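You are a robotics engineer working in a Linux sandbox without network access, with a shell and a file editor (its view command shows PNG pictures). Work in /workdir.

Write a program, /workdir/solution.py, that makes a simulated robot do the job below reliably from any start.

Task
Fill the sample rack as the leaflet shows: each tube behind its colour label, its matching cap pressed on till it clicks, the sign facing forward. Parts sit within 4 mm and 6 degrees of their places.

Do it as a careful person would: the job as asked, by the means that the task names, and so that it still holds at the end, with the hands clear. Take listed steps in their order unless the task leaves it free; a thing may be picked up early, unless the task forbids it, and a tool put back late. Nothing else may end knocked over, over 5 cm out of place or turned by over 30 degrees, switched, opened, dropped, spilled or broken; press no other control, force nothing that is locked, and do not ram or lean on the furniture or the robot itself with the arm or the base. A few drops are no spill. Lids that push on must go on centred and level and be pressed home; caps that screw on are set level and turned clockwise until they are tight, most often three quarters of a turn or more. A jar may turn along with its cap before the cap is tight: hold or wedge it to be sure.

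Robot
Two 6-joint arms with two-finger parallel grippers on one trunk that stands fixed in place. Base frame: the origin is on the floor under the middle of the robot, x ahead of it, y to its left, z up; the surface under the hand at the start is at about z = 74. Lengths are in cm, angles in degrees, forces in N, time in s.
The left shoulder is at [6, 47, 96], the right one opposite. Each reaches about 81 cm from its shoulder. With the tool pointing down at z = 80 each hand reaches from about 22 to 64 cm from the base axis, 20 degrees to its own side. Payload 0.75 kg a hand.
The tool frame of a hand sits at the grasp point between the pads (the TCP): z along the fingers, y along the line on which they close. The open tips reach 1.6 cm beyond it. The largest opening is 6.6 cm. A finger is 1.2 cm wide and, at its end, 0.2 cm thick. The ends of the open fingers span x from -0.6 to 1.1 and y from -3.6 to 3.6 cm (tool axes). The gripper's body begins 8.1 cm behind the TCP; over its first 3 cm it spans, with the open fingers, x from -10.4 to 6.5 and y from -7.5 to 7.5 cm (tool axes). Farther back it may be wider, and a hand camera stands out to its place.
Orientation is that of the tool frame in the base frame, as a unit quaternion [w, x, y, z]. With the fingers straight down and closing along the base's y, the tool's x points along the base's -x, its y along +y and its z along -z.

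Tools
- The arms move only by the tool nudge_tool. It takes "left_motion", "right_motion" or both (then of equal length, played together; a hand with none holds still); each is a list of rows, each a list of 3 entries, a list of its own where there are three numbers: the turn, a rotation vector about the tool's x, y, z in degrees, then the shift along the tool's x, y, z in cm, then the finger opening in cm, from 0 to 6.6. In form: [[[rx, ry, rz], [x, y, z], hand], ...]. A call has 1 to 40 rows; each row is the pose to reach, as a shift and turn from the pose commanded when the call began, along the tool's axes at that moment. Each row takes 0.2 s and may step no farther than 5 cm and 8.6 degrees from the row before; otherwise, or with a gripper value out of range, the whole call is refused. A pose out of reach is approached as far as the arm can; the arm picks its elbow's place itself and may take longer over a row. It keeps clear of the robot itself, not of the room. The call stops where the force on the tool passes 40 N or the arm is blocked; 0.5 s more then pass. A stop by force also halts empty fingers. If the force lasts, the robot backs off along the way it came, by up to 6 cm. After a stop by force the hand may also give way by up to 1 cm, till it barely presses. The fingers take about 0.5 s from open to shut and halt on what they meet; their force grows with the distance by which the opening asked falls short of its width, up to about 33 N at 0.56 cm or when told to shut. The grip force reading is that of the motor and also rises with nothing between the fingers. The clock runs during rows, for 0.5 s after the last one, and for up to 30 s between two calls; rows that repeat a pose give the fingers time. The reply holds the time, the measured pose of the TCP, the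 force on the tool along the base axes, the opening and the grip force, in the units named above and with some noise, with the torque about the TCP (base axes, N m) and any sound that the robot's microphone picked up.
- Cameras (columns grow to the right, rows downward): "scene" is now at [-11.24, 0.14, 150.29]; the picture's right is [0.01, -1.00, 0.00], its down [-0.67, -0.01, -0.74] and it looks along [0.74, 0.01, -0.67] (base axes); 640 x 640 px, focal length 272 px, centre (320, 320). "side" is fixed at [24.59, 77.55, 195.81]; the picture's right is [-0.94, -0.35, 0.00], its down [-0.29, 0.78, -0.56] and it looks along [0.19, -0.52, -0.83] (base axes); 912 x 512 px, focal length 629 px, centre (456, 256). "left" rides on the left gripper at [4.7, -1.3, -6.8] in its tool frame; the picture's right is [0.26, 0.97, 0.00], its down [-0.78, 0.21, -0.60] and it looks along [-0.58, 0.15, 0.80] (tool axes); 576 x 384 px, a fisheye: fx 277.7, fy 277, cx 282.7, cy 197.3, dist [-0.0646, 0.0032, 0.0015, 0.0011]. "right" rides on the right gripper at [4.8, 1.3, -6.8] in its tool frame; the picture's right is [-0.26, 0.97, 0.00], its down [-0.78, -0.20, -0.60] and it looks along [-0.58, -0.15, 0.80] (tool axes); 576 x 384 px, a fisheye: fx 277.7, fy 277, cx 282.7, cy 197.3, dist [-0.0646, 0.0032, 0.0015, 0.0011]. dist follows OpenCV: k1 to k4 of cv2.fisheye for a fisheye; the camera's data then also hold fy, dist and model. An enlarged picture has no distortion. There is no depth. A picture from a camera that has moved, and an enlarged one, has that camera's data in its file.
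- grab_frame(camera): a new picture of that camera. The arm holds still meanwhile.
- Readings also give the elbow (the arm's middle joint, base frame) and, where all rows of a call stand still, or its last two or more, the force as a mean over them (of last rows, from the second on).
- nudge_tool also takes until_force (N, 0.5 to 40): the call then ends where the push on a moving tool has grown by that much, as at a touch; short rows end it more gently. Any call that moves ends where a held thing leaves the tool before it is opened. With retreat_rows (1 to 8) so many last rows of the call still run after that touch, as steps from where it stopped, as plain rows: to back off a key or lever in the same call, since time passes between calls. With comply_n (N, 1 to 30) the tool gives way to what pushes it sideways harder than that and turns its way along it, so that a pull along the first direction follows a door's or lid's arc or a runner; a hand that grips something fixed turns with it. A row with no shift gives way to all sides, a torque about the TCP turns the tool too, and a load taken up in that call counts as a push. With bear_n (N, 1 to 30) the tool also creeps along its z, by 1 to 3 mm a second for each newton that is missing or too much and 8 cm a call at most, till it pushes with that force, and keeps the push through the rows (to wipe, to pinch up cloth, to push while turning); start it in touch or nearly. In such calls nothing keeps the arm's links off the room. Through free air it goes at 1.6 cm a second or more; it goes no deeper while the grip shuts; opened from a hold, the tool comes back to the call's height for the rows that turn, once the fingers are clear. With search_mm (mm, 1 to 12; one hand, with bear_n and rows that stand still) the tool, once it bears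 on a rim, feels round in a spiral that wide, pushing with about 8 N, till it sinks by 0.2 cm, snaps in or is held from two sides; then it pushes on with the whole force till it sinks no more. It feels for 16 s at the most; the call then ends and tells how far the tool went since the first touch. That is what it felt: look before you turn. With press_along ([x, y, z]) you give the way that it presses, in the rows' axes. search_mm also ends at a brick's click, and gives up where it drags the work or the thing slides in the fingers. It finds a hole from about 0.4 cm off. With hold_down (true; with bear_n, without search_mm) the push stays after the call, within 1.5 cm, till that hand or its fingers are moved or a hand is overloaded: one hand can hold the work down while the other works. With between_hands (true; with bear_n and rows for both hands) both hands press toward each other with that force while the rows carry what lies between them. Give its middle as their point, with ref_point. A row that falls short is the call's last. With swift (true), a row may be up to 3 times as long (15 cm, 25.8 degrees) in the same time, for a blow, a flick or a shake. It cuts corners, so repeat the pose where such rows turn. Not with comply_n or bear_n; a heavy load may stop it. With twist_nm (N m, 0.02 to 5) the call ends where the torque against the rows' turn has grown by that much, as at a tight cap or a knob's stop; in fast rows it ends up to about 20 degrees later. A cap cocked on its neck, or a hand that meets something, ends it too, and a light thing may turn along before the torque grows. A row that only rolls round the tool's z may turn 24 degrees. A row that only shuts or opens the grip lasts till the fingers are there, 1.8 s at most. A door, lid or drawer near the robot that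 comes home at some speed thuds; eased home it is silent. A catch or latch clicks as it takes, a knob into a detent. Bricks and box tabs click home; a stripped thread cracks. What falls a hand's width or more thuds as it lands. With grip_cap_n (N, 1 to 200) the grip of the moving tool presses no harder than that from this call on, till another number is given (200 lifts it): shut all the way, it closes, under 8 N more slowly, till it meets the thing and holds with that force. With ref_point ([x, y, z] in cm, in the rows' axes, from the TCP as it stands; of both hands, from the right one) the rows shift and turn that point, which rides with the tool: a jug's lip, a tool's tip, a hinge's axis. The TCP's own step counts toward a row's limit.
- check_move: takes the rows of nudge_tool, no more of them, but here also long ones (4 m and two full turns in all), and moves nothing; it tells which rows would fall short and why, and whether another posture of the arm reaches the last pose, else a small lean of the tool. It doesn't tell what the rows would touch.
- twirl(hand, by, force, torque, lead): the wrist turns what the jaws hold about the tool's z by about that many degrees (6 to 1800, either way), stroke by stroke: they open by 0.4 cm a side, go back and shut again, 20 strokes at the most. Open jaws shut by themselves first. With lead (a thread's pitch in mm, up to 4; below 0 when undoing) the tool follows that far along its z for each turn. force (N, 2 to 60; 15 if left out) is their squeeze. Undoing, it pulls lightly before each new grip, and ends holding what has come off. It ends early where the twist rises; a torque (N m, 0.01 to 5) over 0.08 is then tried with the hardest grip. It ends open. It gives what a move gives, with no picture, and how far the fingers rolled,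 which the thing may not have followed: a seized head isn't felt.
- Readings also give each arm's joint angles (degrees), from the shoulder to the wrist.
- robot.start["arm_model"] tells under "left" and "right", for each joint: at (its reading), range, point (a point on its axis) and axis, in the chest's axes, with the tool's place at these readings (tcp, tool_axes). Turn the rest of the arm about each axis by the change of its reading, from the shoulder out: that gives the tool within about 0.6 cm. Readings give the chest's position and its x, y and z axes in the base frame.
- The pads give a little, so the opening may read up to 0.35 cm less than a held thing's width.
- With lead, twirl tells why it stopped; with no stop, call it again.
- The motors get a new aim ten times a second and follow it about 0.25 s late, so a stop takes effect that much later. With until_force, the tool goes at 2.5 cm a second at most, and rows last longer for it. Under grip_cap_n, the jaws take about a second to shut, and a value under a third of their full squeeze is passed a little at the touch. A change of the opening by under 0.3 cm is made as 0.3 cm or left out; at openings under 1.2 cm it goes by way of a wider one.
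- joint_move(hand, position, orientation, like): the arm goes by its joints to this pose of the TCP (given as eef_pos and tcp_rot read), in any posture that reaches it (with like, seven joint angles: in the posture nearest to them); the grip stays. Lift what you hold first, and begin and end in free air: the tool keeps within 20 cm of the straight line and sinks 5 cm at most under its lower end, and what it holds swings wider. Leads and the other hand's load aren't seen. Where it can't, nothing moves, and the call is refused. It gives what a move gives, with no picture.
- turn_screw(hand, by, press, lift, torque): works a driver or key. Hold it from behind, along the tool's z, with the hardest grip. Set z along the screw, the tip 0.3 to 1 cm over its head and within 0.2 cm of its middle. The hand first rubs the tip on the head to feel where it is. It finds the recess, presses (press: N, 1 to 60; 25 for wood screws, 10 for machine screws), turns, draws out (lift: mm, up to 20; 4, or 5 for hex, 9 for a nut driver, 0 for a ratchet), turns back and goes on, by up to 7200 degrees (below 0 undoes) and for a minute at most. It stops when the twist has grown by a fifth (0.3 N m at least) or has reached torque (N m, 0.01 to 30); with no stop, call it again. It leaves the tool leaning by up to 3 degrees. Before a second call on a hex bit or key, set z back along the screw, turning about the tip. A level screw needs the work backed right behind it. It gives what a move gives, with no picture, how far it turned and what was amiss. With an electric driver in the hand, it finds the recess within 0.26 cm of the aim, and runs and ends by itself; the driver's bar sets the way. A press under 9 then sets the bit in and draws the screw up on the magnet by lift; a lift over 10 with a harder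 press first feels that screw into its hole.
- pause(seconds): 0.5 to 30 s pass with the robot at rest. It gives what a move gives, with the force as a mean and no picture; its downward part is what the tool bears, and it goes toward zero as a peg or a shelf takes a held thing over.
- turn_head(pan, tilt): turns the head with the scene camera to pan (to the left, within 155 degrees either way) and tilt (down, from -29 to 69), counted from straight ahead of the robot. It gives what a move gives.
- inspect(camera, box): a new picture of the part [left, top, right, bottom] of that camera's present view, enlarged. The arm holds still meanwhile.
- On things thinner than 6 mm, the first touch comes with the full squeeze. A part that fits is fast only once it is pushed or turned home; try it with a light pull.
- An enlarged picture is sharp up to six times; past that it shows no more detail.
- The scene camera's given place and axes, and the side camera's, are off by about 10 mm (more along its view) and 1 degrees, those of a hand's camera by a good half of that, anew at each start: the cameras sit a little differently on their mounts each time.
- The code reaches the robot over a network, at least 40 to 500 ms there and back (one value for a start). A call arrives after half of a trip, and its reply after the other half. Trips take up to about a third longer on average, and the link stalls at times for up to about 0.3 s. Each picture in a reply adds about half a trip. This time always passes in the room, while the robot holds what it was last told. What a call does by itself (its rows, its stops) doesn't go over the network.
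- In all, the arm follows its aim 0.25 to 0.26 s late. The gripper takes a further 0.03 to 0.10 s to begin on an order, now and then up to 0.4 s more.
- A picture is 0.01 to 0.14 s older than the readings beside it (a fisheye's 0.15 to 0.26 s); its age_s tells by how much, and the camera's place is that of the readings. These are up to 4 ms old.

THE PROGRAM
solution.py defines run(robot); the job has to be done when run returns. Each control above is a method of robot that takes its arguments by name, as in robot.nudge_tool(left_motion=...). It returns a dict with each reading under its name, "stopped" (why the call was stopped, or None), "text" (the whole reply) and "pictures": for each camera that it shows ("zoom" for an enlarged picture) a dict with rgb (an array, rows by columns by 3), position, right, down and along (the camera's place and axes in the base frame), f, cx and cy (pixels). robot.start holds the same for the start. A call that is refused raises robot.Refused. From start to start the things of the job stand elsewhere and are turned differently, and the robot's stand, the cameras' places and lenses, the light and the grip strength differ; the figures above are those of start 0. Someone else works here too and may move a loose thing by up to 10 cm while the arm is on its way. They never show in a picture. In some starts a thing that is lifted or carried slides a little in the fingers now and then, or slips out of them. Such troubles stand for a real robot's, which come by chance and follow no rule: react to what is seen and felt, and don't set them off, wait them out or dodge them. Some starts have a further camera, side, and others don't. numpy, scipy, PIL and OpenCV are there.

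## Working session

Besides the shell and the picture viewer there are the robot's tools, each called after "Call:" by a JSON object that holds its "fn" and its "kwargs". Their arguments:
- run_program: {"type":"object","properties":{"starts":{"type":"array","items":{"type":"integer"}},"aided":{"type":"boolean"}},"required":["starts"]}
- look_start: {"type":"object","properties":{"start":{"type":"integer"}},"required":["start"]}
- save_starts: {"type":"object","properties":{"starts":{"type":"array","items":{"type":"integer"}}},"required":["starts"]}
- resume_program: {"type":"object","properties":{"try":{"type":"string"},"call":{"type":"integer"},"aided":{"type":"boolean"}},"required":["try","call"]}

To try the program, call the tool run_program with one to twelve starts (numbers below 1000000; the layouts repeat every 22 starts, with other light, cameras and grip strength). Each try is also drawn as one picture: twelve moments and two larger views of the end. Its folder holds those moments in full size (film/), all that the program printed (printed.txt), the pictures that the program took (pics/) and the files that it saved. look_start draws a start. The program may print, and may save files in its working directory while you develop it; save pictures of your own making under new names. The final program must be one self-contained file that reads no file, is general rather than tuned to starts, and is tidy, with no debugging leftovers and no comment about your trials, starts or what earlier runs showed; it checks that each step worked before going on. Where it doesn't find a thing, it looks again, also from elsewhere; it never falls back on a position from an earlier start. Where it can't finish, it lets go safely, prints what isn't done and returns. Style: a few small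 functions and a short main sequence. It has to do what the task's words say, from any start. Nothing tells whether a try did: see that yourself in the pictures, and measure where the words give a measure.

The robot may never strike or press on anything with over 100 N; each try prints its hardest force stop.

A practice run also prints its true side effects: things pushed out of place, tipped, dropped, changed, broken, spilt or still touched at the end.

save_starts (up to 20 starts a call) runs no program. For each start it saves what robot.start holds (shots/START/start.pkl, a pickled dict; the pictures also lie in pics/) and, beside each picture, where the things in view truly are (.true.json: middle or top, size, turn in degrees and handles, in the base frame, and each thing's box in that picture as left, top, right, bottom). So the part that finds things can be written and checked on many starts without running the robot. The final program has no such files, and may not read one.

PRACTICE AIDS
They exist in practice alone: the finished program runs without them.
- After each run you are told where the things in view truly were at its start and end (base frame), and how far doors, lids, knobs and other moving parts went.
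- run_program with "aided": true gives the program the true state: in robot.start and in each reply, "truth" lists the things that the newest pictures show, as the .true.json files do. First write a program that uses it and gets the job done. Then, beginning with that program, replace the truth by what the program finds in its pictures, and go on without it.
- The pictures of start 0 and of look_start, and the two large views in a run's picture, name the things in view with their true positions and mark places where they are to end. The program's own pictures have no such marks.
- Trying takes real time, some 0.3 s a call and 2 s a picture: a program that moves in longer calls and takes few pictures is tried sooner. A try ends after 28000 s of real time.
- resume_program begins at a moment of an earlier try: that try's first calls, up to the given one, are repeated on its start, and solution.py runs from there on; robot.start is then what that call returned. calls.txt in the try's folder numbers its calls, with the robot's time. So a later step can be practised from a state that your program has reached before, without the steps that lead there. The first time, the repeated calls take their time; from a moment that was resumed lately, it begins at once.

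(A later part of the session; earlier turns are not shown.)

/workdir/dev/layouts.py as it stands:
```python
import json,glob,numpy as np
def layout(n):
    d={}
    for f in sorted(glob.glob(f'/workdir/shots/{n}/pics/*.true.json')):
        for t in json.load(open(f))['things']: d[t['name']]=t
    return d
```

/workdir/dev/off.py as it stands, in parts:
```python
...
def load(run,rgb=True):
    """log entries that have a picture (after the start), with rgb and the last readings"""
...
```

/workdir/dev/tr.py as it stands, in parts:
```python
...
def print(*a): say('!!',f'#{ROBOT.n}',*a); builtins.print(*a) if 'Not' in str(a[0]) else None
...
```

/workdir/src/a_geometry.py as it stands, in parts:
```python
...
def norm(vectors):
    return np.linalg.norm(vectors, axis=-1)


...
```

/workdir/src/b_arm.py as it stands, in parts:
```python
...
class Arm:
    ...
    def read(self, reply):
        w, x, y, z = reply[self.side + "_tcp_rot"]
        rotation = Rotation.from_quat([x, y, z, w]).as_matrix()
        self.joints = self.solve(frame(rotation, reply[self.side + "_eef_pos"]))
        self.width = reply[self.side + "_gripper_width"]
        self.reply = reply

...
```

View /workdir/v/m.png

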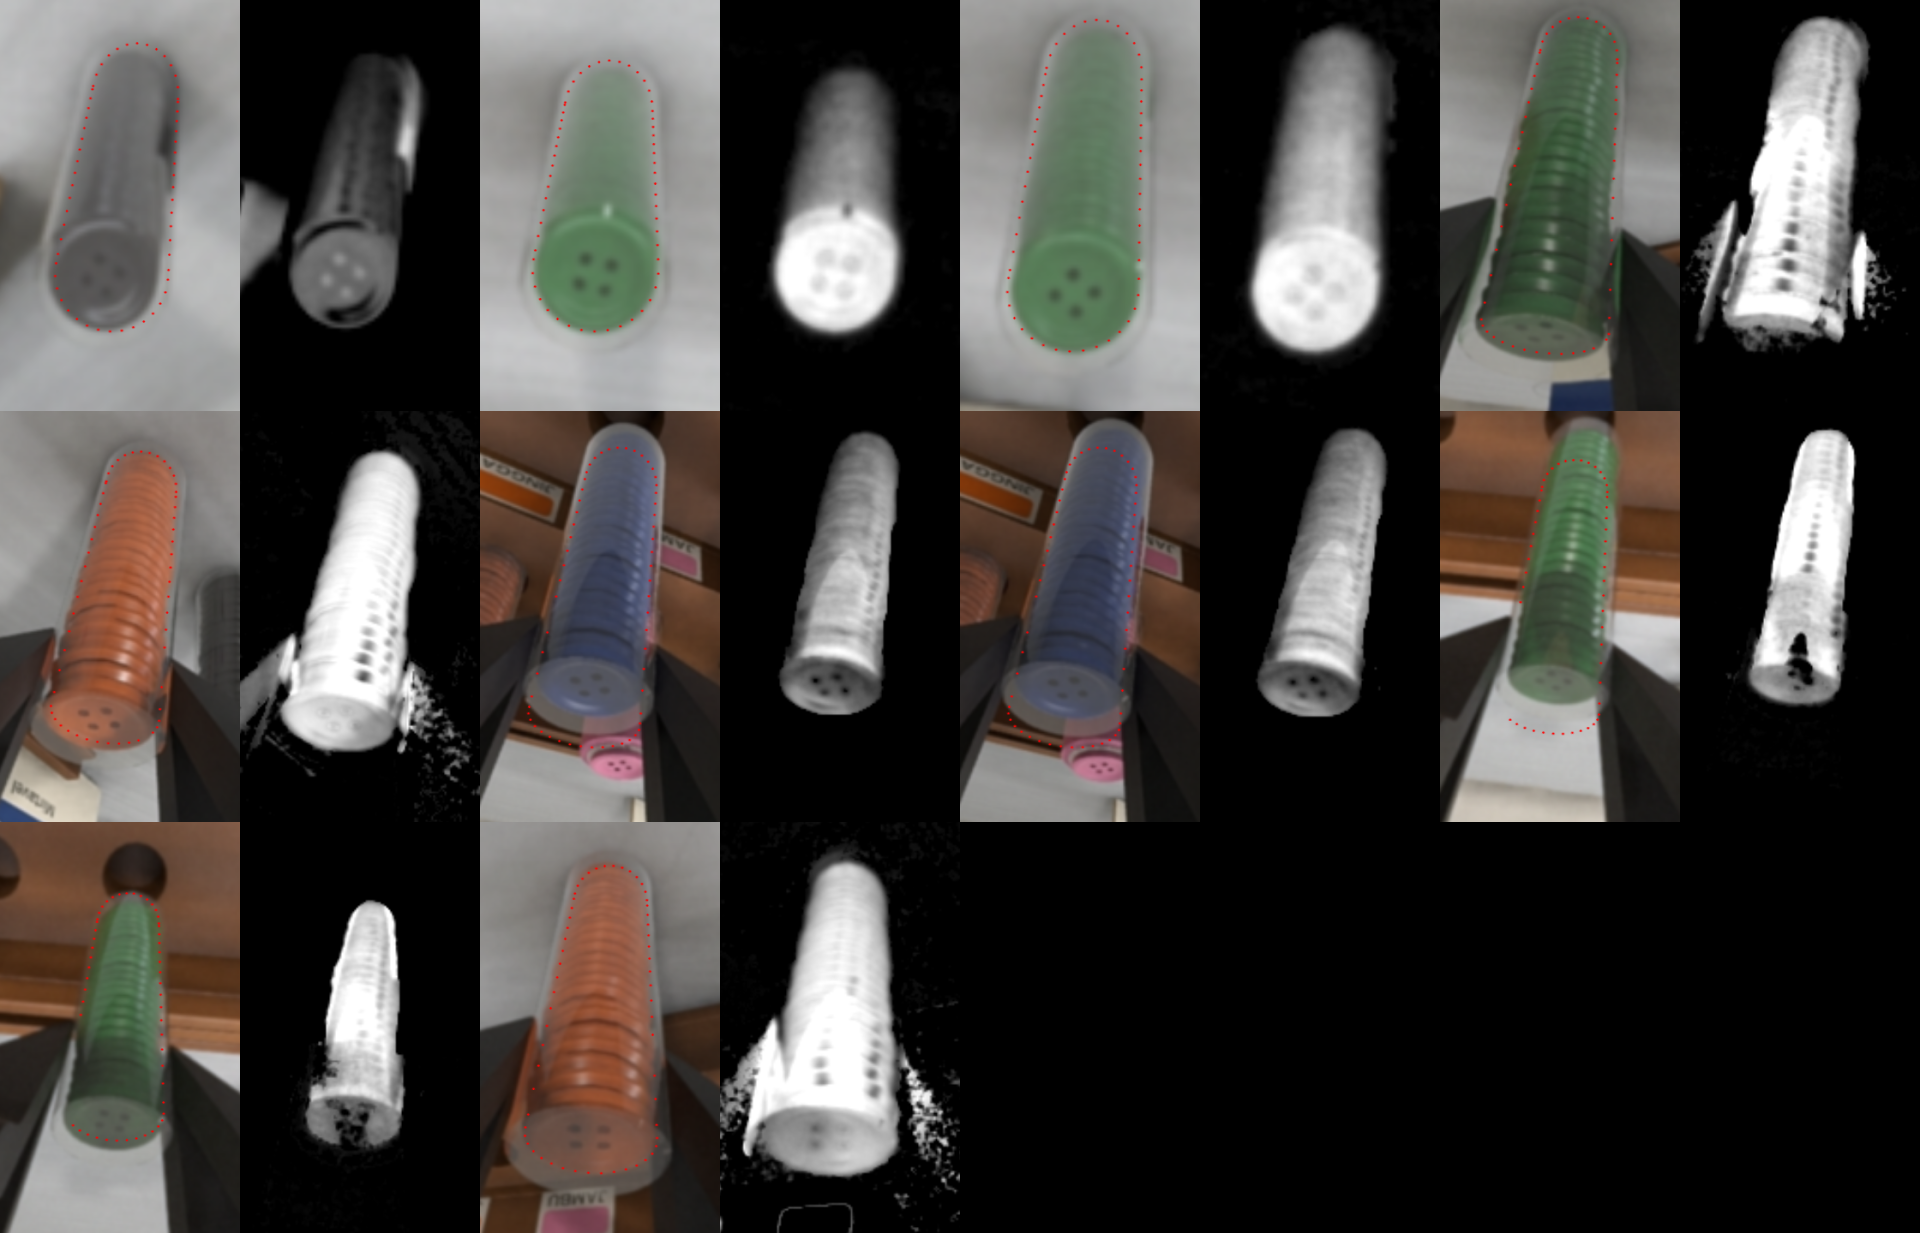

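```bash
cd /workdir && cat > p8.py <<'E'
exec(open('dev/off.py').read())
log,_=load('021_start7',False)
for e in log[569:576]:
    if 'left_eef_pos' in e: print(e['n'],e['call'],e['left_eef_pos'],e['left_joint angles'],e['left_ft_force'],e['left_moment'],[ (t['centre'],t['tilt']) for t in e.get('truth',[]) if t['name']=='red tube cap'])
D=[]
for run in ('021_start7','021_start11','021_start0'):
    log,_=load(run,False)
    for e in log:
        if 'left_eef_pos' in e:
            for a in (L,R):
                a.read(e); D.append([*a.joints,norm(np.array(e[a.side+'_ft_force'])),e[a.side+'_eef_pos'][2]])
D=np.array(D); D=D[D[:,7]>86]
for name,k,bins in (('q3',2,[20,30,35,40,45,50,55,60,70,90,170]),('q5',4,[0,10,15,20,25,30,40,60,120])):
    for a,b in zip(bins,bins[1:]):
        m=(D[:,k]>=a)&(D[:,k]<b)
        if m.any(): print(name,a,b,m.sum(),np.percentile(D[m,6],[50,90,100]))
E
python p8.py; sed -n '572,576p' runs/021_start7/calls.txt | cut -c1-600
```

```text
569 nudge_tool [40.33, 28.74, 91.27] [28.8, 9.7, 0.0, 106.7, -1.8, 60.5, -3.4] [-9.0, 6.0, 0.2] [0.19, 0.21, -0.02] [([38.5, 28.9, 75.0], 0)]
571 nudge_tool [37.8, 29.45, 77.38] [29.7, 24.1, 0.0, 117.8, -2.4, 37.8, -2.0] [1.9, -0.6, 4.6] [0.17, 0.2, -0.05] [([38.5, 28.9, 75.0], 0)]
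573 nudge_tool [37.2, 29.71, 75.59] [29.8, 26.4, 0.0, 118.8, -2.4, 35.2, -0.1] [-0.9, -0.2, 2.9] [0.0, -0.27, 0.18] [([38.5, 28.9, 75.0], 0)]
574 nudge_tool [38.15, 29.4, 93.85] [29.9, 5.2, 0.0, 107.4, -2.3, 66.6, -1.0] [-0.8, -0.8, -8.0] [-0.15, -0.23, -0.01] [([38.5, 28.9, 75.0], 0)]
575 nudge_tool [27.38, 47.67, 105.87] [-0.2, -26.9, 0.0, 116.2, -1.7, 91.7, -1.8] [9.3, 0.4, 3.5] [-0.06, -0.24, 0.01] [([38.5, 28.9, 75.0], 0)]
q3 20 30 16 [15.52 25.47 26.81]
q3 30 35 4 [25.23 27.6  27.66]
q3 35 40 10 [25.68 27.2  28.15]
q3 40 45 11 [24.2  27.83 28.66]
q3 45 50 19 [11.07 23.08 24.53]
q3 50 55 47 [20.1  23.4  25.34]
q3 55 60 54 [ 8.39 21.49 24.2 ]
q3 60 70 61 [10.47 18.78 21.87]
q3 70 90 168 [ 7.61 15.97 21.  ]
q3 90 170 1470 [ 3.56 10.21 20.  ]
q5 15 20 7 [11.12 12.14 13.15]
q5 20 25 2 [10.42 11.09 11.26]
q5 25 30 5 [11.54 12.79 13.54]
q5 30 40 21 [ 9.27 14.01 16.52]
q5 40 60 272 [ 8.47 16.87 23.55]
q5 60 120 1557 [ 3.77 11.14 28.66]
572 881.4 s inspect
573 882.9 s nudge_tool
574 885.1 s nudge_tool
575 887.4 s nudge_tool
576 887.5 s inspect
```

```bash
cd /workdir && wc -l src/*.py dev/*.py && cat mk.sh && cat src/a_geometry.py src/b_arm.py
```

```text
   76 src/a_geometry.py
  161 src/b_arm.py
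  119 src/c_things.py
  149 src/d_view.py
  113 src/e_cameras.py
   46 src/f_find.py
  128 src/g_bench.py
   58 src/h_plan.py
  157 src/i_parts.py
  134 src/j_rack.py
   69 src/z_main.py
   52 dev/dbg.py
   29 dev/e1.py
   47 dev/e10.py
   32 dev/e11.py
   21 dev/e12.py
   28 dev/e2.py
   28 dev/e3.py
   35 dev/e4.py
   20 dev/e5.py
   11 dev/e6.py
   36 dev/e7.py
   45 dev/e8.py
   30 dev/e9.py
   61 dev/exlib.py
   23 dev/kin.py
    6 dev/layouts.py
   48 dev/off.py
   43 dev/tr.py
  104 dev/vis0.py
 1909 total
#!/bin/sh
cd /workdir; cat src/*.py dev/dbg.py "$@" > solution.py; python -m py_compile solution.py
import itertools

import cv2
import numpy as np
from scipy.optimize import least_squares
from scipy.spatial.transform import Rotation

X, Y, Z = np.eye(3)


# ---------------------------------------------------------------- frames

def turn(axis, degrees):
    return cv2.Rodrigues(np.radians(degrees) * np.asarray(axis, float))[0]


def frame(rotation=np.eye(3), position=(0, 0, 0)):
    pose = np.eye(4)
    pose[:3, :3], pose[:3, 3] = rotation, position
    return pose


def shift(vector):
    return frame(position=vector)


def inverse(pose):
    return frame(pose[:3, :3].T, -pose[:3, :3].T @ pose[:3, 3])


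def apply(pose, points):
    return np.asarray(points) @ pose[:3, :3].T + pose[:3, 3]


def twist(vector):
    """The pose for a rotation vector (degrees) followed by a shift (cm)."""
    return frame(turn(vector[:3], 1), vector[3:6])


def untwist(pose):
    return np.r_[Rotation.from_matrix(pose[:3, :3]).as_rotvec(degrees=True), pose[:3, 3]]


def norm(vectors):
    return np.linalg.norm(vectors, axis=-1)


def unit(vectors):
    return vectors / (norm(vectors)[..., None] + 1e-12)


def wrap(degrees):
    return (degrees + 180) % 360 - 180


def bearing(vector):
    return np.degrees(np.arctan2(vector[1], vector[0]))


def angle(a, b):
    return np.degrees(np.arccos(np.clip(unit(a) @ unit(b), -1, 1)))


def swing(a, b):
    """The shortest rotation that takes direction a to direction b."""
    return turn(unit(np.cross(a, b)), angle(a, b))


def between(start, end, share):
    step = untwist(inverse(start) @ end)
    return start @ twist(step * share)


def leaning(azimuth, tilt):
    """Tool axes with the fingers leaning from straight down toward an azimuth."""
    return turn(Z, azimuth) @ turn(Y, 180 - tilt)


# ---------------------------------------------------------------- arms

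UPPER_ARM, FOREARM, HAND, ELBOW_BEND, LONGEST = 30.594, 30.0, 19.97, 11.31, 60.0
JOINT_LOW = np.array([-170, -98, 20, -165, 5, -168])
JOINT_HIGH = np.array([170, 68.5, 165, 165, 120, 168])
JOINT_PLAY = np.array([[-0.1, -0.6, -0.7, -0.1, -0.3, -0.1], [0.1, 0.55, -0.1, 0.1, 0.1, 0.1]])
SHOULDER_LOAD = np.outer([-0.044, -0.016], [0, 1, 0, 0, 0, 0])


class Mishap(Exception):
    """A step went wrong."""


class Arm:
    """One arm. Poses are true ones: the joint readings plus the calibrated offsets."""

    def __init__(self, robot, side):
        self.robot, self.side = robot, side
        self.sign = 1 if side == "left" else -1
        self.shoulder = np.array([6, 47.0 * self.sign, 96])
        self.offset = np.zeros(6)
        self.play = JOINT_PLAY.copy()
        self.read(robot.start)
        self.aim, self.opening = self.joints.copy(), 6.6

    def forward(self, q):
        base = turn(Z, -self.sign * q[0])
        fore = base @ turn(Y, q[1] + q[2])
        tool = fore @ turn(Z, -self.sign * q[3]) @ turn(Y, q[4]) @ turn(Z, -self.sign * q[5])
        elbow = self.shoulder + UPPER_ARM * (base @ turn(Y, q[1] + ELBOW_BEND))[:, 2]
        return frame(tool, elbow + FOREARM * fore[:, 2] + HAND * tool[:, 2])

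    def solve(self, pose):
        """Joint angles for a pose, with the elbow up and the wrist bent down."""
        wrist = pose[:3, 3] - HAND * pose[:3, 2] - self.shoulder
        span, azimuth = norm(wrist), bearing(wrist)
        cosines = [(UPPER_ARM ** 2 + span ** 2 - FOREARM ** 2) / (2 * UPPER_ARM * span),
                   (span ** 2 - UPPER_ARM ** 2 - FOREARM ** 2) / (2 * UPPER_ARM * FOREARM)]
        lift, bend = np.degrees(np.arccos(np.clip(cosines, -1, 1)))
        upper = angle(wrist, Z) - lift
        rest = (turn(Z, azimuth) @ turn(Y, upper + bend)).T @ pose[:3, :3]
        return np.array([-self.sign * azimuth, upper - ELBOW_BEND, bend + ELBOW_BEND,
                         -self.sign * bearing(rest[:, 2]), angle(rest[:, 2], Z),
                         -self.sign * bearing(rest[2] * [-1, 1, 0])])

    def margin(self, pose):
        """Degrees between the joints at a pose and their limits; negative where out of reach."""
        q = self.solve(pose)
        return min((q - JOINT_LOW).min(), (JOINT_HIGH - q).min())

    def drawn_in(self, pose):
        """A pose shifted toward the shoulder as far as needed to be in reach."""
        wrist = pose[:3, 3] - HAND * pose[:3, 2] - self.shoulder
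        excess = norm(wrist[:2]) - np.sqrt(max(LONGEST ** 2 - wrist[2] ** 2, 0))
        return shift(-max(excess, 0) * unit(wrist * (X + Y))) @ pose

    def read(self, reply):
        w, x, y, z = reply[self.side + "_tcp_rot"]
        rotation = Rotation.from_quat([x, y, z, w]).as_matrix()
        self.joints = self.solve(frame(rotation, reply[self.side + "_eef_pos"]))
        self.width = reply[self.side + "_gripper_width"]
        self.reply = reply

    @property
    def pose(self):
        return self.forward(self.joints + self.offset)

    def slack(self, q):
        """How far the command lies from each joint as it creeps down (row 0) or up (row 1)."""
        reach = UPPER_ARM * np.sin(np.radians(q[1] + ELBOW_BEND)) + FOREARM * np.sin(np.radians(q[1] + q[2]))
        return self.play + reach * SHOULDER_LOAD

    def lead(self, path):
        """Joint commands along a path of true angles, and the way each joint turns last."""
        aims, last, way = [], self.joints, np.zeros(6)
        for q in np.array(path) - self.offset:
            way = np.where(abs(q - last) > 0.08, np.sign(q - last), way)
            ahead = np.choose(way > 0, self.slack(q))
            aims += [np.where(way == 0, self.aim, angles + ahead) for angles in ([q] if aims else [last, q])]
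            last = np.where(abs(q - last) > 0.08, q, last)
        return aims, way

    def follow(self, path, free=True):
        """Follows a path of true joint angles; in free air it also learns the joints' play."""
        aims, way = self.lead(path)
        self.send(aims + aims[-1:])
        if free and self.reply["stopped"]:
            raise Mishap(f"the {self.side} arm {self.reply['stopped']}")
        if free:
            surplus = self.aim - self.joints - self.slack(self.joints)
            self.play += 0.5 * np.clip(surplus, -1, 1) * [way < 0, way > 0]
            self.play += np.maximum(self.play[0] - self.play[1], 0) * [way > 0, way < 0] * [[-1], [1]]
        return self.reply

    def rows(self, aims):
        origin = inverse(self.forward(self.aim))
        steps = [untwist(origin @ self.forward(q)) for q in aims]
        return [[step[:3].tolist(), step[3:].tolist(), float(self.opening)] for step in steps]

    def send(self, aims, **options):
        """Plays joint commands, cut into rows and calls of allowed length."""
        fine = []
        for start, end in zip([self.aim] + list(aims), aims):
            for count in itertools.count(1):
                piece = np.linspace(start, end, count + 1)
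                poses = [self.forward(q) for q in piece]
                steps = np.array([untwist(inverse(a) @ b) for a, b in zip(poses, poses[1:])])
                if norm(steps[:, :3]).max() < 7.5 and norm(steps[:, 3:]).max() < 4.5:
                    break
            fine += list(piece[1:])
        for first in range(0, len(fine), 40):
            part = fine[first:first + 40]
            self.read(self.robot.nudge_tool(**{self.side + "_motion": self.rows(part)}, **options))
            self.aim = part[-1]
            if self.reply["stopped"]:
                self.aim = self.joints.copy()
                break
        return self.reply

    def line(self, goal, step=3.0):
        start = self.pose
        change = untwist(inverse(start) @ goal)
        count = int(max(norm(change[:3]) / 2, norm(change[3:])) / step) + 1
        return [self.solve(between(start, goal, (i + 1) / count)) for i in range(count)]

    def move(self, goal, step=3.0, free=True):
        return self.follow(self.line(goal, step), free)

    def travel(self, goal):
        return self.follow([self.solve(goal)])

    def anchor(self):
        """Makes the commanded pose known again by commanding the present one outright."""
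        self.aim = self.joints + self.slack(self.joints).mean(0)
        pose = self.forward(self.aim)
        x, y, z, w = Rotation.from_matrix(pose[:3, :3]).as_quat()
        self.read(self.robot.joint_move(hand=self.side, position=pose[:3, 3].tolist(),
                                        orientation=[w, x, y, z], like=np.insert(self.aim, 2, 0).tolist()))

    def settle(self, goal, point=(0, 0, 0), within=0.12, tries=5):
        """Brings a point that rides with the tool to where it lies at the goal pose."""
        for _ in range(tries):
            miss = apply(goal, point) - apply(self.pose, point)
            if norm(miss * [1, 1, 0.4]) < within and angle(goal[:3, 2], self.pose[:3, 2]) < 0.8:
                return True
            self.move(goal)
        return False

    def push(self, goal, rows=2):
        """Against a load: adds to the command what the tool still lacks of a goal."""
        aim = self.aim + self.solve(goal) - self.offset - self.joints
        return self.send([*np.linspace(self.aim, aim, rows + 1)[1:], aim])

    def relax(self):
        return self.send([self.joints + self.slack(self.joints).mean(0)] * 2)

    def grip(self, opening, **options):
        self.opening = opening
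        return self.send([self.aim] * 3, **options)
```

```bash
cd /workdir && cat src/c_things.py src/d_view.py
```

```text
# ---------------------------------------------------------------- the things and their outlines

TABLE = 74.0
COLOURS = ["green", "pink", "orange", "purple", "black", "red", "blue", "yellow"]
WOOD, DARK, LIGHT, BARE = len(COLOURS) + np.arange(4)

# The rack's frame: x to the right, y to the back, z up from the table. Back row first.
RACK_PROFILE = np.array([(0, -7.3, 0), (0, -7.3, 3.6), (0, -1.3, 3.6), (0, -1.3, 6.8),
                         (0, 5.4, 6.8), (0, 5.4, 11.8), (0, 7.3, 11.8), (0, 7.3, 0)])
RACK_BLOCKS = np.array([[(-15, y, 0), (15, 7.3, z)] for _, y, z in RACK_PROFILE[1:6:2]])
HOLES = np.array([(x + 6.5 * i, y, z) for x, y, z in ((-8.125, 1.9, 6.8), (-11.375, -4.5, 3.6)) for i in range(4)])
LABELS = np.array([(x, -1.3, 5.4) if z > 5 else (x, -7.3, 2.2) for x, _, z in HOLES])
HOLE_RADIUS, HOLE_DEPTH = 1.39, 2.6
FINGER_CORNERS = np.array([(-0.08, 0, 1.5), (-1.68, 0.45, -3), (0.89, 0.19, 1.51), (1.52, 1.49, -1.5)])
SHAPES = {"tube": [(0.15, 9.0, 1.15)], "cap": [(0, 1.35, 1.6), (1.35, 1.9, 1.15)]}
SLOT, SLOT_HALF, SLOT_DEPTH = np.array([0, 6.35, 11.8]), np.array([10.15, 0.35, 0]), 1.8


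def edge(start, end, inward, layer, count=None):
    """Rows of a point, its edge's direction, the way inward, and the picture layer that is high there."""
    start, end = np.array(start, float), np.array(end, float)
    count = count or int(norm(end - start) / 0.6) + 1
    points = start + np.outer((np.arange(count) + 0.5) / count, end - start)
    return np.c_[points, np.tile(np.r_[unit(end - start), unit(np.array(inward)), layer], (count, 1))]


def arc(centre, radius, layer, first=0, last=360, count=28):
    angles = np.radians(first + (np.arange(count) + 0.5) / count * (last - first))
    outward = np.c_[np.cos(angles), np.sin(angles), 0 * angles]
    return np.c_[centre + radius * outward, np.cross(Z, outward), -outward, np.full(count, layer)]


def rectangle(centre, across, up, layer):
    return np.vstack([edge(centre + a - b, centre + a + b, -a, layer)
                      for a, b in ((across, up), (-across, up), (up, across), (-up, across))])


def crosses(blocks, starts, ends):
    """Which straight lines pass through any of these boxes."""
    limits = (blocks[:, :, None] + [[[0.03]], [[-0.03]]] - starts) / (ends - starts + 1e-9)
    return (limits.min(1).max(2).clip(0) < limits.max(1).min(2).clip(None, 1)).any(0)


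def rack_outline(eye):
    faces, rims, marks = [-Y, Z, -Y, Z, -Y, Z, Y], [], []
    for i, (start, end) in enumerate(zip(RACK_PROFILE, RACK_PROFILE[1:])):
        sides = [(start + 15 * side, end + 15 * side, side) for side in (X, -X)]
        for a, b, other in sides + [(end - 15 * X, end + 15 * X, faces[(i + 1) % 7])] * (i in (0, 2, 4, 5)):
            if (eye - a) @ faces[i] * ((eye - a) @ other) < 0:
                rims.append(edge(a, b, -faces[i] - other, WOOD))
    rims = np.vstack(rims)
    outside = rims[:, :3] - 0.15 * rims[:, 6:9]
    rims = rims[~crosses(RACK_BLOCKS, outside, 2 * outside - eye)]
    for hole, label in zip(HOLES, LABELS):
        marks += [arc(hole, HOLE_RADIUS, DARK)] * int(angle(eye - hole, Z) < 78)
        marks += [rectangle(label, 1.83 * X, 1.2 * Z, LIGHT)] * int(angle(eye - label, -Y) < 78)
    edges = np.vstack([rims, rectangle(SLOT, SLOT_HALF * X, SLOT_HALF * Y, DARK)] + marks)
    return edges[~crosses(RACK_BLOCKS, edges[:, :3], eye)]


def finger_outline(opening):
    low, inner_root, high, outer_root = FINGER_CORNERS + opening / 2 * Y
    edges = np.vstack([edge(low, inner_root, X + Y, DARK, 24), edge(high, outer_root, -X - Y, DARK, 20),
                       edge(low + X, low, Y - Z, DARK, 4)])
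    return np.vstack([edges, edges * [1, -1, 1, 1, -1, 1, 1, -1, 1, 1]])


def sign_outline(eye):
    """The blue band along the top of the printed face."""
    return rectangle(np.array([0, -0.25, 7.42]), 10 * X, 2.08 * Z, COLOURS.index("blue"))


def lattice(block, step):
    """Points that fill a box."""
    axes = [np.linspace(low, high, int(np.ceil((high - low) / step)) + 1) for low, high in np.transpose(block)]
    return np.stack(np.meshgrid(*axes), -1).reshape(-1, 3)


class Thing:
    """Boxes in a frame that sits in the middle of the thing's underside, each grown sideways by a radius."""

    def __init__(self, name, blocks, radius=0.0):
        self.name, self.blocks, self.radius, self.pose = name, np.array(blocks, float), radius, None

    def hull(self, step=99):
        grown = self.blocks + np.outer([-1, 1], X + Y) * self.radius
        return np.vstack([lattice(block, step) for block in grown])

    def distance(self, points):
        local = apply(inverse(self.pose), points)
        outside = np.maximum(self.blocks[:, None, 0] - local, local - self.blocks[:, None, 1])
        return np.maximum(norm(outside[..., :2].clip(0)) - self.radius, outside[..., 2]).min(0)


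class Part(Thing):
    """A tube or a cap."""

    def __init__(self, colour, kind):
        self.layer, self.kind, self.done = COLOURS.index(colour), kind, False
        radius, self.height = (1.35, 9.5) if kind == "tube" else (1.6, 1.9)
        super().__init__(f"{colour} {kind}", [[(0, 0, 0), (0, 0, self.height)]], radius)

    def outline(self, eye):
        """The silhouette of its coloured cylinders."""
        pieces = []
        for low, high, radius in SHAPES[self.kind]:
            pieces += [arc(z * Z, radius, self.layer) for z in (low, high)]
            aside = np.degrees(np.arccos(min(radius / (norm(eye[:2]) + 1e-6), 1)))
            for outward in (turn(Z, bearing(eye) + way * aside) @ X for way in (-1, 1)):
                pieces.append(edge(radius * outward + low * Z, radius * outward + high * Z, -outward, self.layer))
        edges = np.vstack(pieces)
        rays = edges[:, :3] - eye
        nearest, free = -rays[:, :2] @ eye[:2] / (norm(rays[:, :2]) ** 2 + 1e-9), True
        for low, high, radius in SHAPES[self.kind]:
            shares = np.sort((np.array([[low], [high]]) - eye[2]) / (rays[:, 2] + 1e-9), 0)
            free &= norm(eye[:2] + np.clip(nearest, *shares)[:, None] * rays[:, :2]) > radius - 0.005
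        return edges[free]


# ---------------------------------------------------------------- pictures

TABLE_GRID = np.array([(x, y, TABLE) for x in np.arange(24, 72, 1.5) for y in np.arange(-48, 49, 1.5)])
HUES = [(120, 25, 0.3), (-24, 14, 0.33), (19, 8, 0.6), (-92, 15, 0.32),
        (0, 1, 1), (0, 6.5, 0.5), (-134, 14, 0.42), (50, 10, 0.6)]
CONTRASTS = np.array([[0.2, -0.4, -1], [-0.5, -0.35, -0.15], [0, 0.4, 0.6]])


def ramp(values, low, high):
    return np.clip((values - low) / (high - low), 0, 1)


def picture_layers(rgb):
    """For a picture balanced on the table: each colour's share, three contrasts, and the bare table."""
    hue, saturation, value = cv2.split(cv2.cvtColor(rgb, cv2.COLOR_RGB2HSV))
    layers = [ramp(abs(wrap(hue - middle)), 1.4 * width, width) * ramp(saturation, 0, full)
              for middle, width, full in HUES]
    layers[COLOURS.index("orange")] *= ramp(hue - 8 * value, 20, 16)
    layers[COLOURS.index("black")] = ramp(value, 0.65, 0.2) * ramp(saturation, 0.26, 0.16)
    contrasts = np.float32(rgb @ CONTRASTS.T) / (blur(rgb.mean(2), 3)[..., None] + 0.06)
    return layers + list(cv2.split(contrasts)) + [ramp(value, 0.55, 0.7) * ramp(saturation, 0.13, 0.08)]


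def camera_pose(picture):
    axes = np.array([picture["right"], picture["down"], picture["along"]]).T
    return frame(Rotation.from_matrix(axes).as_matrix(), picture["position"])


def blur(image, sigma):
    return cv2.GaussianBlur(image, (0, 0), sigma)


def sample(image, pixels):
    flat = np.float32(pixels).reshape(-1, 2)
    padded = np.resize(flat, (len(flat) // 512 + 1, 512, 2))
    values = cv2.remap(image, padded, None, cv2.INTER_LINEAR, borderMode=cv2.BORDER_REPLICATE)
    return values.reshape(-1, *image.shape[2:])[:len(flat)].reshape(pixels.shape[:-1] + image.shape[2:])


class View:
    """An enlarged picture, its camera's true pose, and the hand that stands in it, if any."""

    def __init__(self, picture, pose, white=None, hand=None, opening=0):
        self.pose, self.hand, self.opening = pose, hand, opening
        self.focal, self.centre = picture["f"], np.array([picture["cx"], picture["cy"]]) - 0.5
        self.size = np.array(picture["rgb"].shape[1::-1])
        rgb = blur(np.float32(picture["rgb"]), 0.7)
        self.white = self.table_colour(rgb) if white is None else white
        self.rgb = rgb / self.white
        self.layers = picture_layers(self.rgb)

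    def table_colour(self, rgb):
        colours = sample(rgb, self.pixels(TABLE_GRID[self.sees(TABLE_GRID)]))
        ranked = colours[np.argsort(colours.min(1))]
        return np.median(ranked[int(0.5 * len(ranked)):int(0.85 * len(ranked))], 0)

    @property
    def eye(self):
        return self.pose[:3, 3]

    def pixels(self, points):
        local = apply(inverse(self.pose), points)
        return local[..., :2] / np.maximum(local[..., 2:], 1e-3) * self.focal + self.centre

    def sees(self, points, border=2):
        """Which points lie in the picture and not behind a finger."""
        pixels = self.pixels(points)
        seen = ((pixels > border) & (pixels < self.size - 1 - border)).all(-1)
        if self.hand is not None:
            eye = apply(inverse(self.hand), self.eye)
            ray = apply(inverse(self.hand), points) - eye
            for x, tip in ((1.3, 1.0), (0.9, 1.9), (-0.4, 1.8), (-0.9, -0.5)):
                share = (x - eye[0]) / np.minimum(ray[..., 0], -1e-6)
                y, z = eye[1] + share * ray[..., 1], eye[2] + share * ray[..., 2]
                seen &= (share > 1) | (z > tip) | (abs(y) < self.opening / 2 - 0.15)
        return seen

    def trace(self, outline, pose, border):
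        """The visible edges of an outline at a pose, with their pixels and inward normals."""
        edges = outline(apply(inverse(pose), self.eye))
        edges = edges[self.sees(apply(pose, edges[:, :3]), border)]
        pixels, ahead, inside = (self.pixels(apply(pose, edges[:, :3] + 0.01 * step))
                                 for step in (0, edges[:, 3:6], edges[:, 6:9]))
        normals = unit(ahead - pixels)[:, ::-1] * [-1, 1]
        return edges, pixels, normals * np.sign((normals * (inside - pixels)).sum(1))[:, None]

    def profiles(self, edges, pixels, normals, steps):
        """Each edge's layer along its normal."""
        spots = pixels[:, None] + steps[:, None] * normals[:, None]
        values = np.zeros(spots.shape[:2])
        for layer in set(edges[:, 9]):
            rows, image = edges[:, 9] == layer, self.layers[int(layer)]
            values[rows] = np.mean([sample(image, spots[rows] + aside * normals[rows, None, ::-1] * [-1, 1])
                                    for aside in (-1, 0, 1)], 0)
        return values

    def match(self, outline, pose, pivot, reach):
        """For each edge point: how far off the picture's edge lies, how clear it is, and how a twist moves it."""
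        edges, pixels, normals = self.trace(outline, pose, reach + 2)
        steps = np.arange(-reach - 1.5, reach + 1.6, 0.5)
        values = self.profiles(edges, pixels, normals, steps)
        rise, steps = values[:, 4:] - values[:, :-4], steps[2:-2]
        best = np.argmax(np.minimum(rise, 0.6 + 0.2 * rise) * (1 - 0.3 * (steps / reach) ** 2), 1)
        best = best.clip(1, len(steps) - 2)
        before, peak, after = (rise[np.arange(len(rise)), best + i] for i in (-1, 0, 1))
        offsets = steps[best] + np.clip((before - after) / np.minimum(before - 2 * peak + after, -1e-6), -1, 1) / 4
        points = apply(inverse(pivot) @ pose, edges[:, :3])
        slopes = [((self.pixels(apply(pivot @ twist(1e-3 * way), points)) - pixels) * normals).sum(1) * 1e3
                  for way in np.eye(6)]
        return np.c_[offsets, np.clip(peak / 0.3 - 0.3, 0, 1), np.transpose(slopes)]


def fit(views, outline, guess, spread, pivot=np.eye(4), reaches=(10, 6, 4, 3, 2, 2)):
    """Moves a pose till its outline lies on the pictures' edges; `spread` is how far it may twist about `pivot`.

    Gives the pose, the share of the outline that was found, and the twist's information matrix.
    """
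    prior, total = np.diag(1 / (np.array(spread, float) + 1e-4) ** 2), np.zeros(6)
    for reach in reaches:
        place = guess @ pivot @ twist(total)
        found = np.vstack([view.match(outline, place @ inverse(pivot), place, reach) for view in views])
        offsets, clear, slopes, step = found[:, 0], found[:, 1], found[:, 2:], np.zeros(6)
        for width in np.maximum(reach / np.arange(2, 7), 0.5):
            weights = clear / (1 + ((offsets - slopes @ step) / width) ** 2) ** 2
            information = slopes.T @ (slopes * weights[:, None])
            step = np.linalg.solve(information + prior, slopes.T @ (weights * offsets) - prior @ total)
        total = untwist(twist(total) @ twist(step))
    support = np.sum((clear > 0.3) & (abs(offsets - slopes @ step) < reach / 2)) / max(len(found), 20)
    return guess @ pivot @ twist(total) @ inverse(pivot), support, information


def align(view, outline, guess, pivot, ranges, sigma):
    """Among a grid of twists about `pivot`, the best score of an outline on the picture's edges, and its pose."""
    edges, _, normals = view.trace(outline, guess, -20)
    twists = np.stack(np.meshgrid(*ranges), -1).reshape(-1, 6).astype(float)
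    rotations = Rotation.from_rotvec(twists[:, :3], degrees=True).as_matrix()
    points = apply(inverse(pivot), edges[:, :3]) @ rotations.transpose(0, 2, 1) + twists[:, None, 3:]
    pixels, scores = view.pixels(apply(guess @ pivot, points)), np.zeros(len(twists))
    for layer in set(edges[:, 9]):
        rows, image = edges[:, 9] == layer, blur(view.layers[int(layer)], sigma)
        inner, outer = (sample(image, pixels[:, rows] + way * normals[rows]) for way in (sigma, -sigma))
        scores += np.clip(inner - outer, -0.15, 0.4).sum(1)
    return scores.max(), guess @ pivot @ twist(twists[scores.argmax()]) @ inverse(pivot)


def span(limit, step):
    return step * np.arange(-round(limit / step), round(limit / step) + 1)
```

```bash
cd /workdir && cat src/e_cameras.py src/f_find.py
```

```text
# ---------------------------------------------------------------- cameras and their calibration

WIDE, CLOSE, FINGERS = [90, 0, 490, 240], [150, 20, 430, 300], [90, 40, 490, 380]
HAND_BLOCKS = [[(-10.4, -7.5, -11), (6.5, 7.5, -8.1)], [(-4.5, -4.5, -24), (4.5, 4.5, -13)]]
OFFSET_SPREAD = np.array([1.5, 0.3, 0.3, 3, 2, 2.5])
SIGHTING_NOISE = np.array([0.1, 0.1, 0.1, 0.05, 0.05, 0.05])


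class Hand(Arm):
    """An arm with its camera."""

    def __init__(self, robot, side):
        super().__init__(robot, side)
        self.mount = self.nominal_mount = inverse(self.pose) @ camera_pose(robot.start["pictures"][side])
        self.white, self.sightings = None, []
        self.load, self.hold = None, None
        camera = self.mount[:3, 3] + np.outer([-1.7, 1.7], X + Y + Z)
        self.body = np.vstack([lattice(block, 2.2) for block in HAND_BLOCKS + [camera]])

    def points(self, opening):
        """The hand's bulk in the tool frame."""
        depths = np.arange(0, 9.1, 0.75)
        finger = np.array([(x, opening / 2 + y, 1.5 - s) for s in depths for y in (0, 0.2 + 0.44 * s)
                           for x in np.linspace(-0.08 - 0.36 * s, 0.89 + 0.21 * s, 3)])
        return np.vstack([self.body, finger, finger * [1, -1, 1]])

    def look(self, box=WIDE):
        picture = self.robot.inspect(camera=self.side, box=box)["pictures"]["zoom"]
        self.joints = self.solve(camera_pose(picture) @ inverse(self.nominal_mount))
        view = View(picture, self.pose @ self.mount, self.white, self.pose, self.width)
        self.white = view.white
        return view

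    def find_mount(self):
        """Finds the camera's true place on the hand from the outline of the fingers."""
        for y, tilt in ((33, -20), (22, -12), (42, -5)):
            self.travel(frame(leaning(0, tilt), [30, self.sign * y, 100]))
            view = self.look(FINGERS)
            view.hand, edges = None, finger_outline(self.width)
            ranges = [0, 0, 0, span(1, 0.1), span(1.2, 0.1), span(2.1, 0.15)]
            guess = align(view, lambda eye: edges, self.pose, np.eye(4), ranges, 2)[1]
            tool, support, _ = fit([view], lambda eye: edges, guess, np.ones(6))
            if support > 0.85:
                self.mount = inverse(tool) @ view.pose
                return
        raise Mishap(f"the {self.side} camera does not show the fingers clearly")

    def viewpoints(self, target, count):
        """Poses above the table that look at a target from postures as unlike as possible."""
        poses = []
        for x, y, z, aside in itertools.product((26, 34, 42, 50), (0, 12, 24, 36), (95, 104), (-25, 0, 25)):
            place = np.array([x, self.sign * y, z])
            sight = target - place
            pose = frame(leaning(bearing(sight), min(angle(sight, -Z) - 12, 42)) @ turn(Z, aside), place)
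            if self.margin(pose) > 5 and 20 < norm(sight) < 42 and abs(self.solve(pose)[3:]).max() < 100:
                poses.append(pose)
        joints, chosen = np.array([self.solve(pose) for pose in poses]), [0]
        while len(chosen) < count:
            chosen.append(norm((joints[:, None] - joints[chosen]) / joints.std(0)).min(1).argmax())
        return [poses[i] for i in sorted(chosen, key=lambda i: joints[i, 0])]

    def sight(self, rack, station):
        """Looks at the rack and notes its pose in the camera beside the joint readings."""
        view = self.look()
        ranges = [span(7, 0.7), span(7, 0.7), span(6, 1.5), 0, 0, 0]
        guess = align(view, rack_outline, rack, inverse(rack) @ view.pose, ranges, 1.5)[1]
        pose, support, information = fit([view], rack_outline, guess, [5, 5, 5, 3, 3, 3], reaches=(12, 8, 5, 3, 2, 2))
        if support > 0.7:
            scatter = np.linalg.cholesky(np.linalg.inv(information) + np.diag(SIGHTING_NOISE ** 2))
            self.sightings.append((station, self.joints, inverse(view.pose) @ pose, np.linalg.inv(scatter)))
        return view, self.joints


def calibrate(hands, stations):
    """Sets the joint offsets that make all sightings agree, and gives the rack's pose at each station."""
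    def racks(x):
        return [rack @ twist(np.r_[0, 0, change, 0]) for rack, change in zip(stations, x[12:].reshape(-1, 3))]

    def errors(x):
        poses, offsets = racks(x), x[:12].reshape(2, 6)
        return np.concatenate([(offsets / OFFSET_SPREAD).ravel(), x[12:] / 10] + [
            weight @ untwist(inverse(hand.forward(joints + offset) @ hand.mount @ seen) @ poses[station])
            for hand, offset in zip(hands, offsets) for station, joints, seen, weight in hand.sightings])

    best = least_squares(errors, np.zeros(12 + 3 * len(stations)), loss="soft_l1", ftol=1e-5).x
    hands[0].offset, hands[1].offset = best[:12].reshape(2, 6)
    return racks(best)


class Head:
    """The scene camera."""

    def __init__(self, robot):
        self.robot, self.correction, self.white = robot, np.eye(4), None
        robot.turn_head(pan=0, tilt=48)
        self.whole = robot.grab_frame(camera="scene")["pictures"]["scene"]

    def look(self, target, radius):
        local = apply(inverse(self.correction @ camera_pose(self.whole)), target)
        middle = local[:2] / local[2] * self.whole["f"] + [self.whole["cx"], self.whole["cy"]]
        half = radius / local[2] * self.whole["f"]
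        box = np.clip(np.r_[middle - half, middle + half], 0, len(self.whole["rgb"])).astype(int).tolist()
        picture = self.robot.inspect(camera="scene", box=box)["pictures"]["zoom"]
        view = View(picture, self.correction @ camera_pose(picture), self.white)
        self.white = view.white
        return view

    def adjust(self, view, seen, rack):
        """Corrects the camera's pose from a view that shows the rack near `seen`, while it truly stands at `rack`."""
        seen = fit([view], rack_outline, seen, [1, 1, 1, 1, 1, 1.5], inverse(seen) @ view.pose)[0]
        self.correction = rack @ inverse(seen) @ self.correction


# ---------------------------------------------------------------- finding things

ON_TABLE = [0, 0, 10, 3, 3, 0]


def search_table(view, outline, centre, extent, yaws):
    """The pose on the table, around a centre, at which an outline is best found, and the share found."""
    scale = view.focal / norm(view.eye - centre)
    ranges = [0, 0, 0, span(extent[0], 1.2), span(extent[1], 1.2), 0]
    found = [align(view, outline, frame(turn(Z, yaw), centre), frame(turn(Z, -yaw)), ranges, 0.6 * scale)
             for yaw in yaws]
    reaches = (int(1.5 * scale), int(scale), 5, 3, 2, 2)
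    fits = [fit([view], outline, pose, [0.7, 0.7, 10, 3, 3, 0], reaches=reaches)[:2]
            for _, pose in sorted(found, key=lambda pair: -pair[0])[:3]]
    pose, support = max(fits, key=lambda pair: pair[1])
    return frame(turn(Z, bearing(pose[:3, 0])), pose[:3, 3]), support


def probes(view, part, middles, axis):
    """Pixels inside and just outside a part's silhouette, were it at each of these places; -9 where unseen."""
    rays = unit(middles - view.eye)
    aside = unit(np.cross(axis, rays))
    upward, end = np.cross(rays, aside), part.radius * abs(rays @ axis)[:, None]
    inside = [(0.4 * i * part.radius, j, 0) for i in (-1, 1) for j in (-0.7, -0.35, 0, 0.35, 0.7)]
    outside = [(i * (part.radius + 0.7), j, 0) for i in (-1, 1) for j in (-0.5, 0, 0.5)] + [(0, -1, -0.7), (0, 1, 0.7)]
    points = np.array([middles + i * aside + j * part.height / 2 * axis + (j * end + beyond) * upward
                       for i, j, beyond in inside + outside])
    return np.where(view.sees(points)[..., None], view.pixels(points), -9)


def blot(view, image, points):
    """Blanks what some points span in a view."""
    if apply(inverse(view.pose), points)[:, 2].min() > 1:
        cv2.fillConvexPoly(image, cv2.convexHull(np.int32(view.pixels(points).clip(-5000, 5000))), 0)


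def evidence(view, part, pixels, others):
    """How well the probes show the part's colour inside only; `others` are point sets that hide or mimic it."""
    colour = cv2.morphologyEx(ramp(view.layers[part.layer], 0.25, 0.65), cv2.MORPH_CLOSE, np.ones((5, 5)))
    for points in others:
        blot(view, colour, points)
    seen, shown = pixels[..., 0] > 0, sample(colour, pixels)
    inside = ((shown[:10] - sample(view.layers[BARE] * (1 - colour), pixels[:10])) * seen[:10]).mean(0)
    return inside - 1.5 * (shown[10:] * seen[10:]).mean(0)
```

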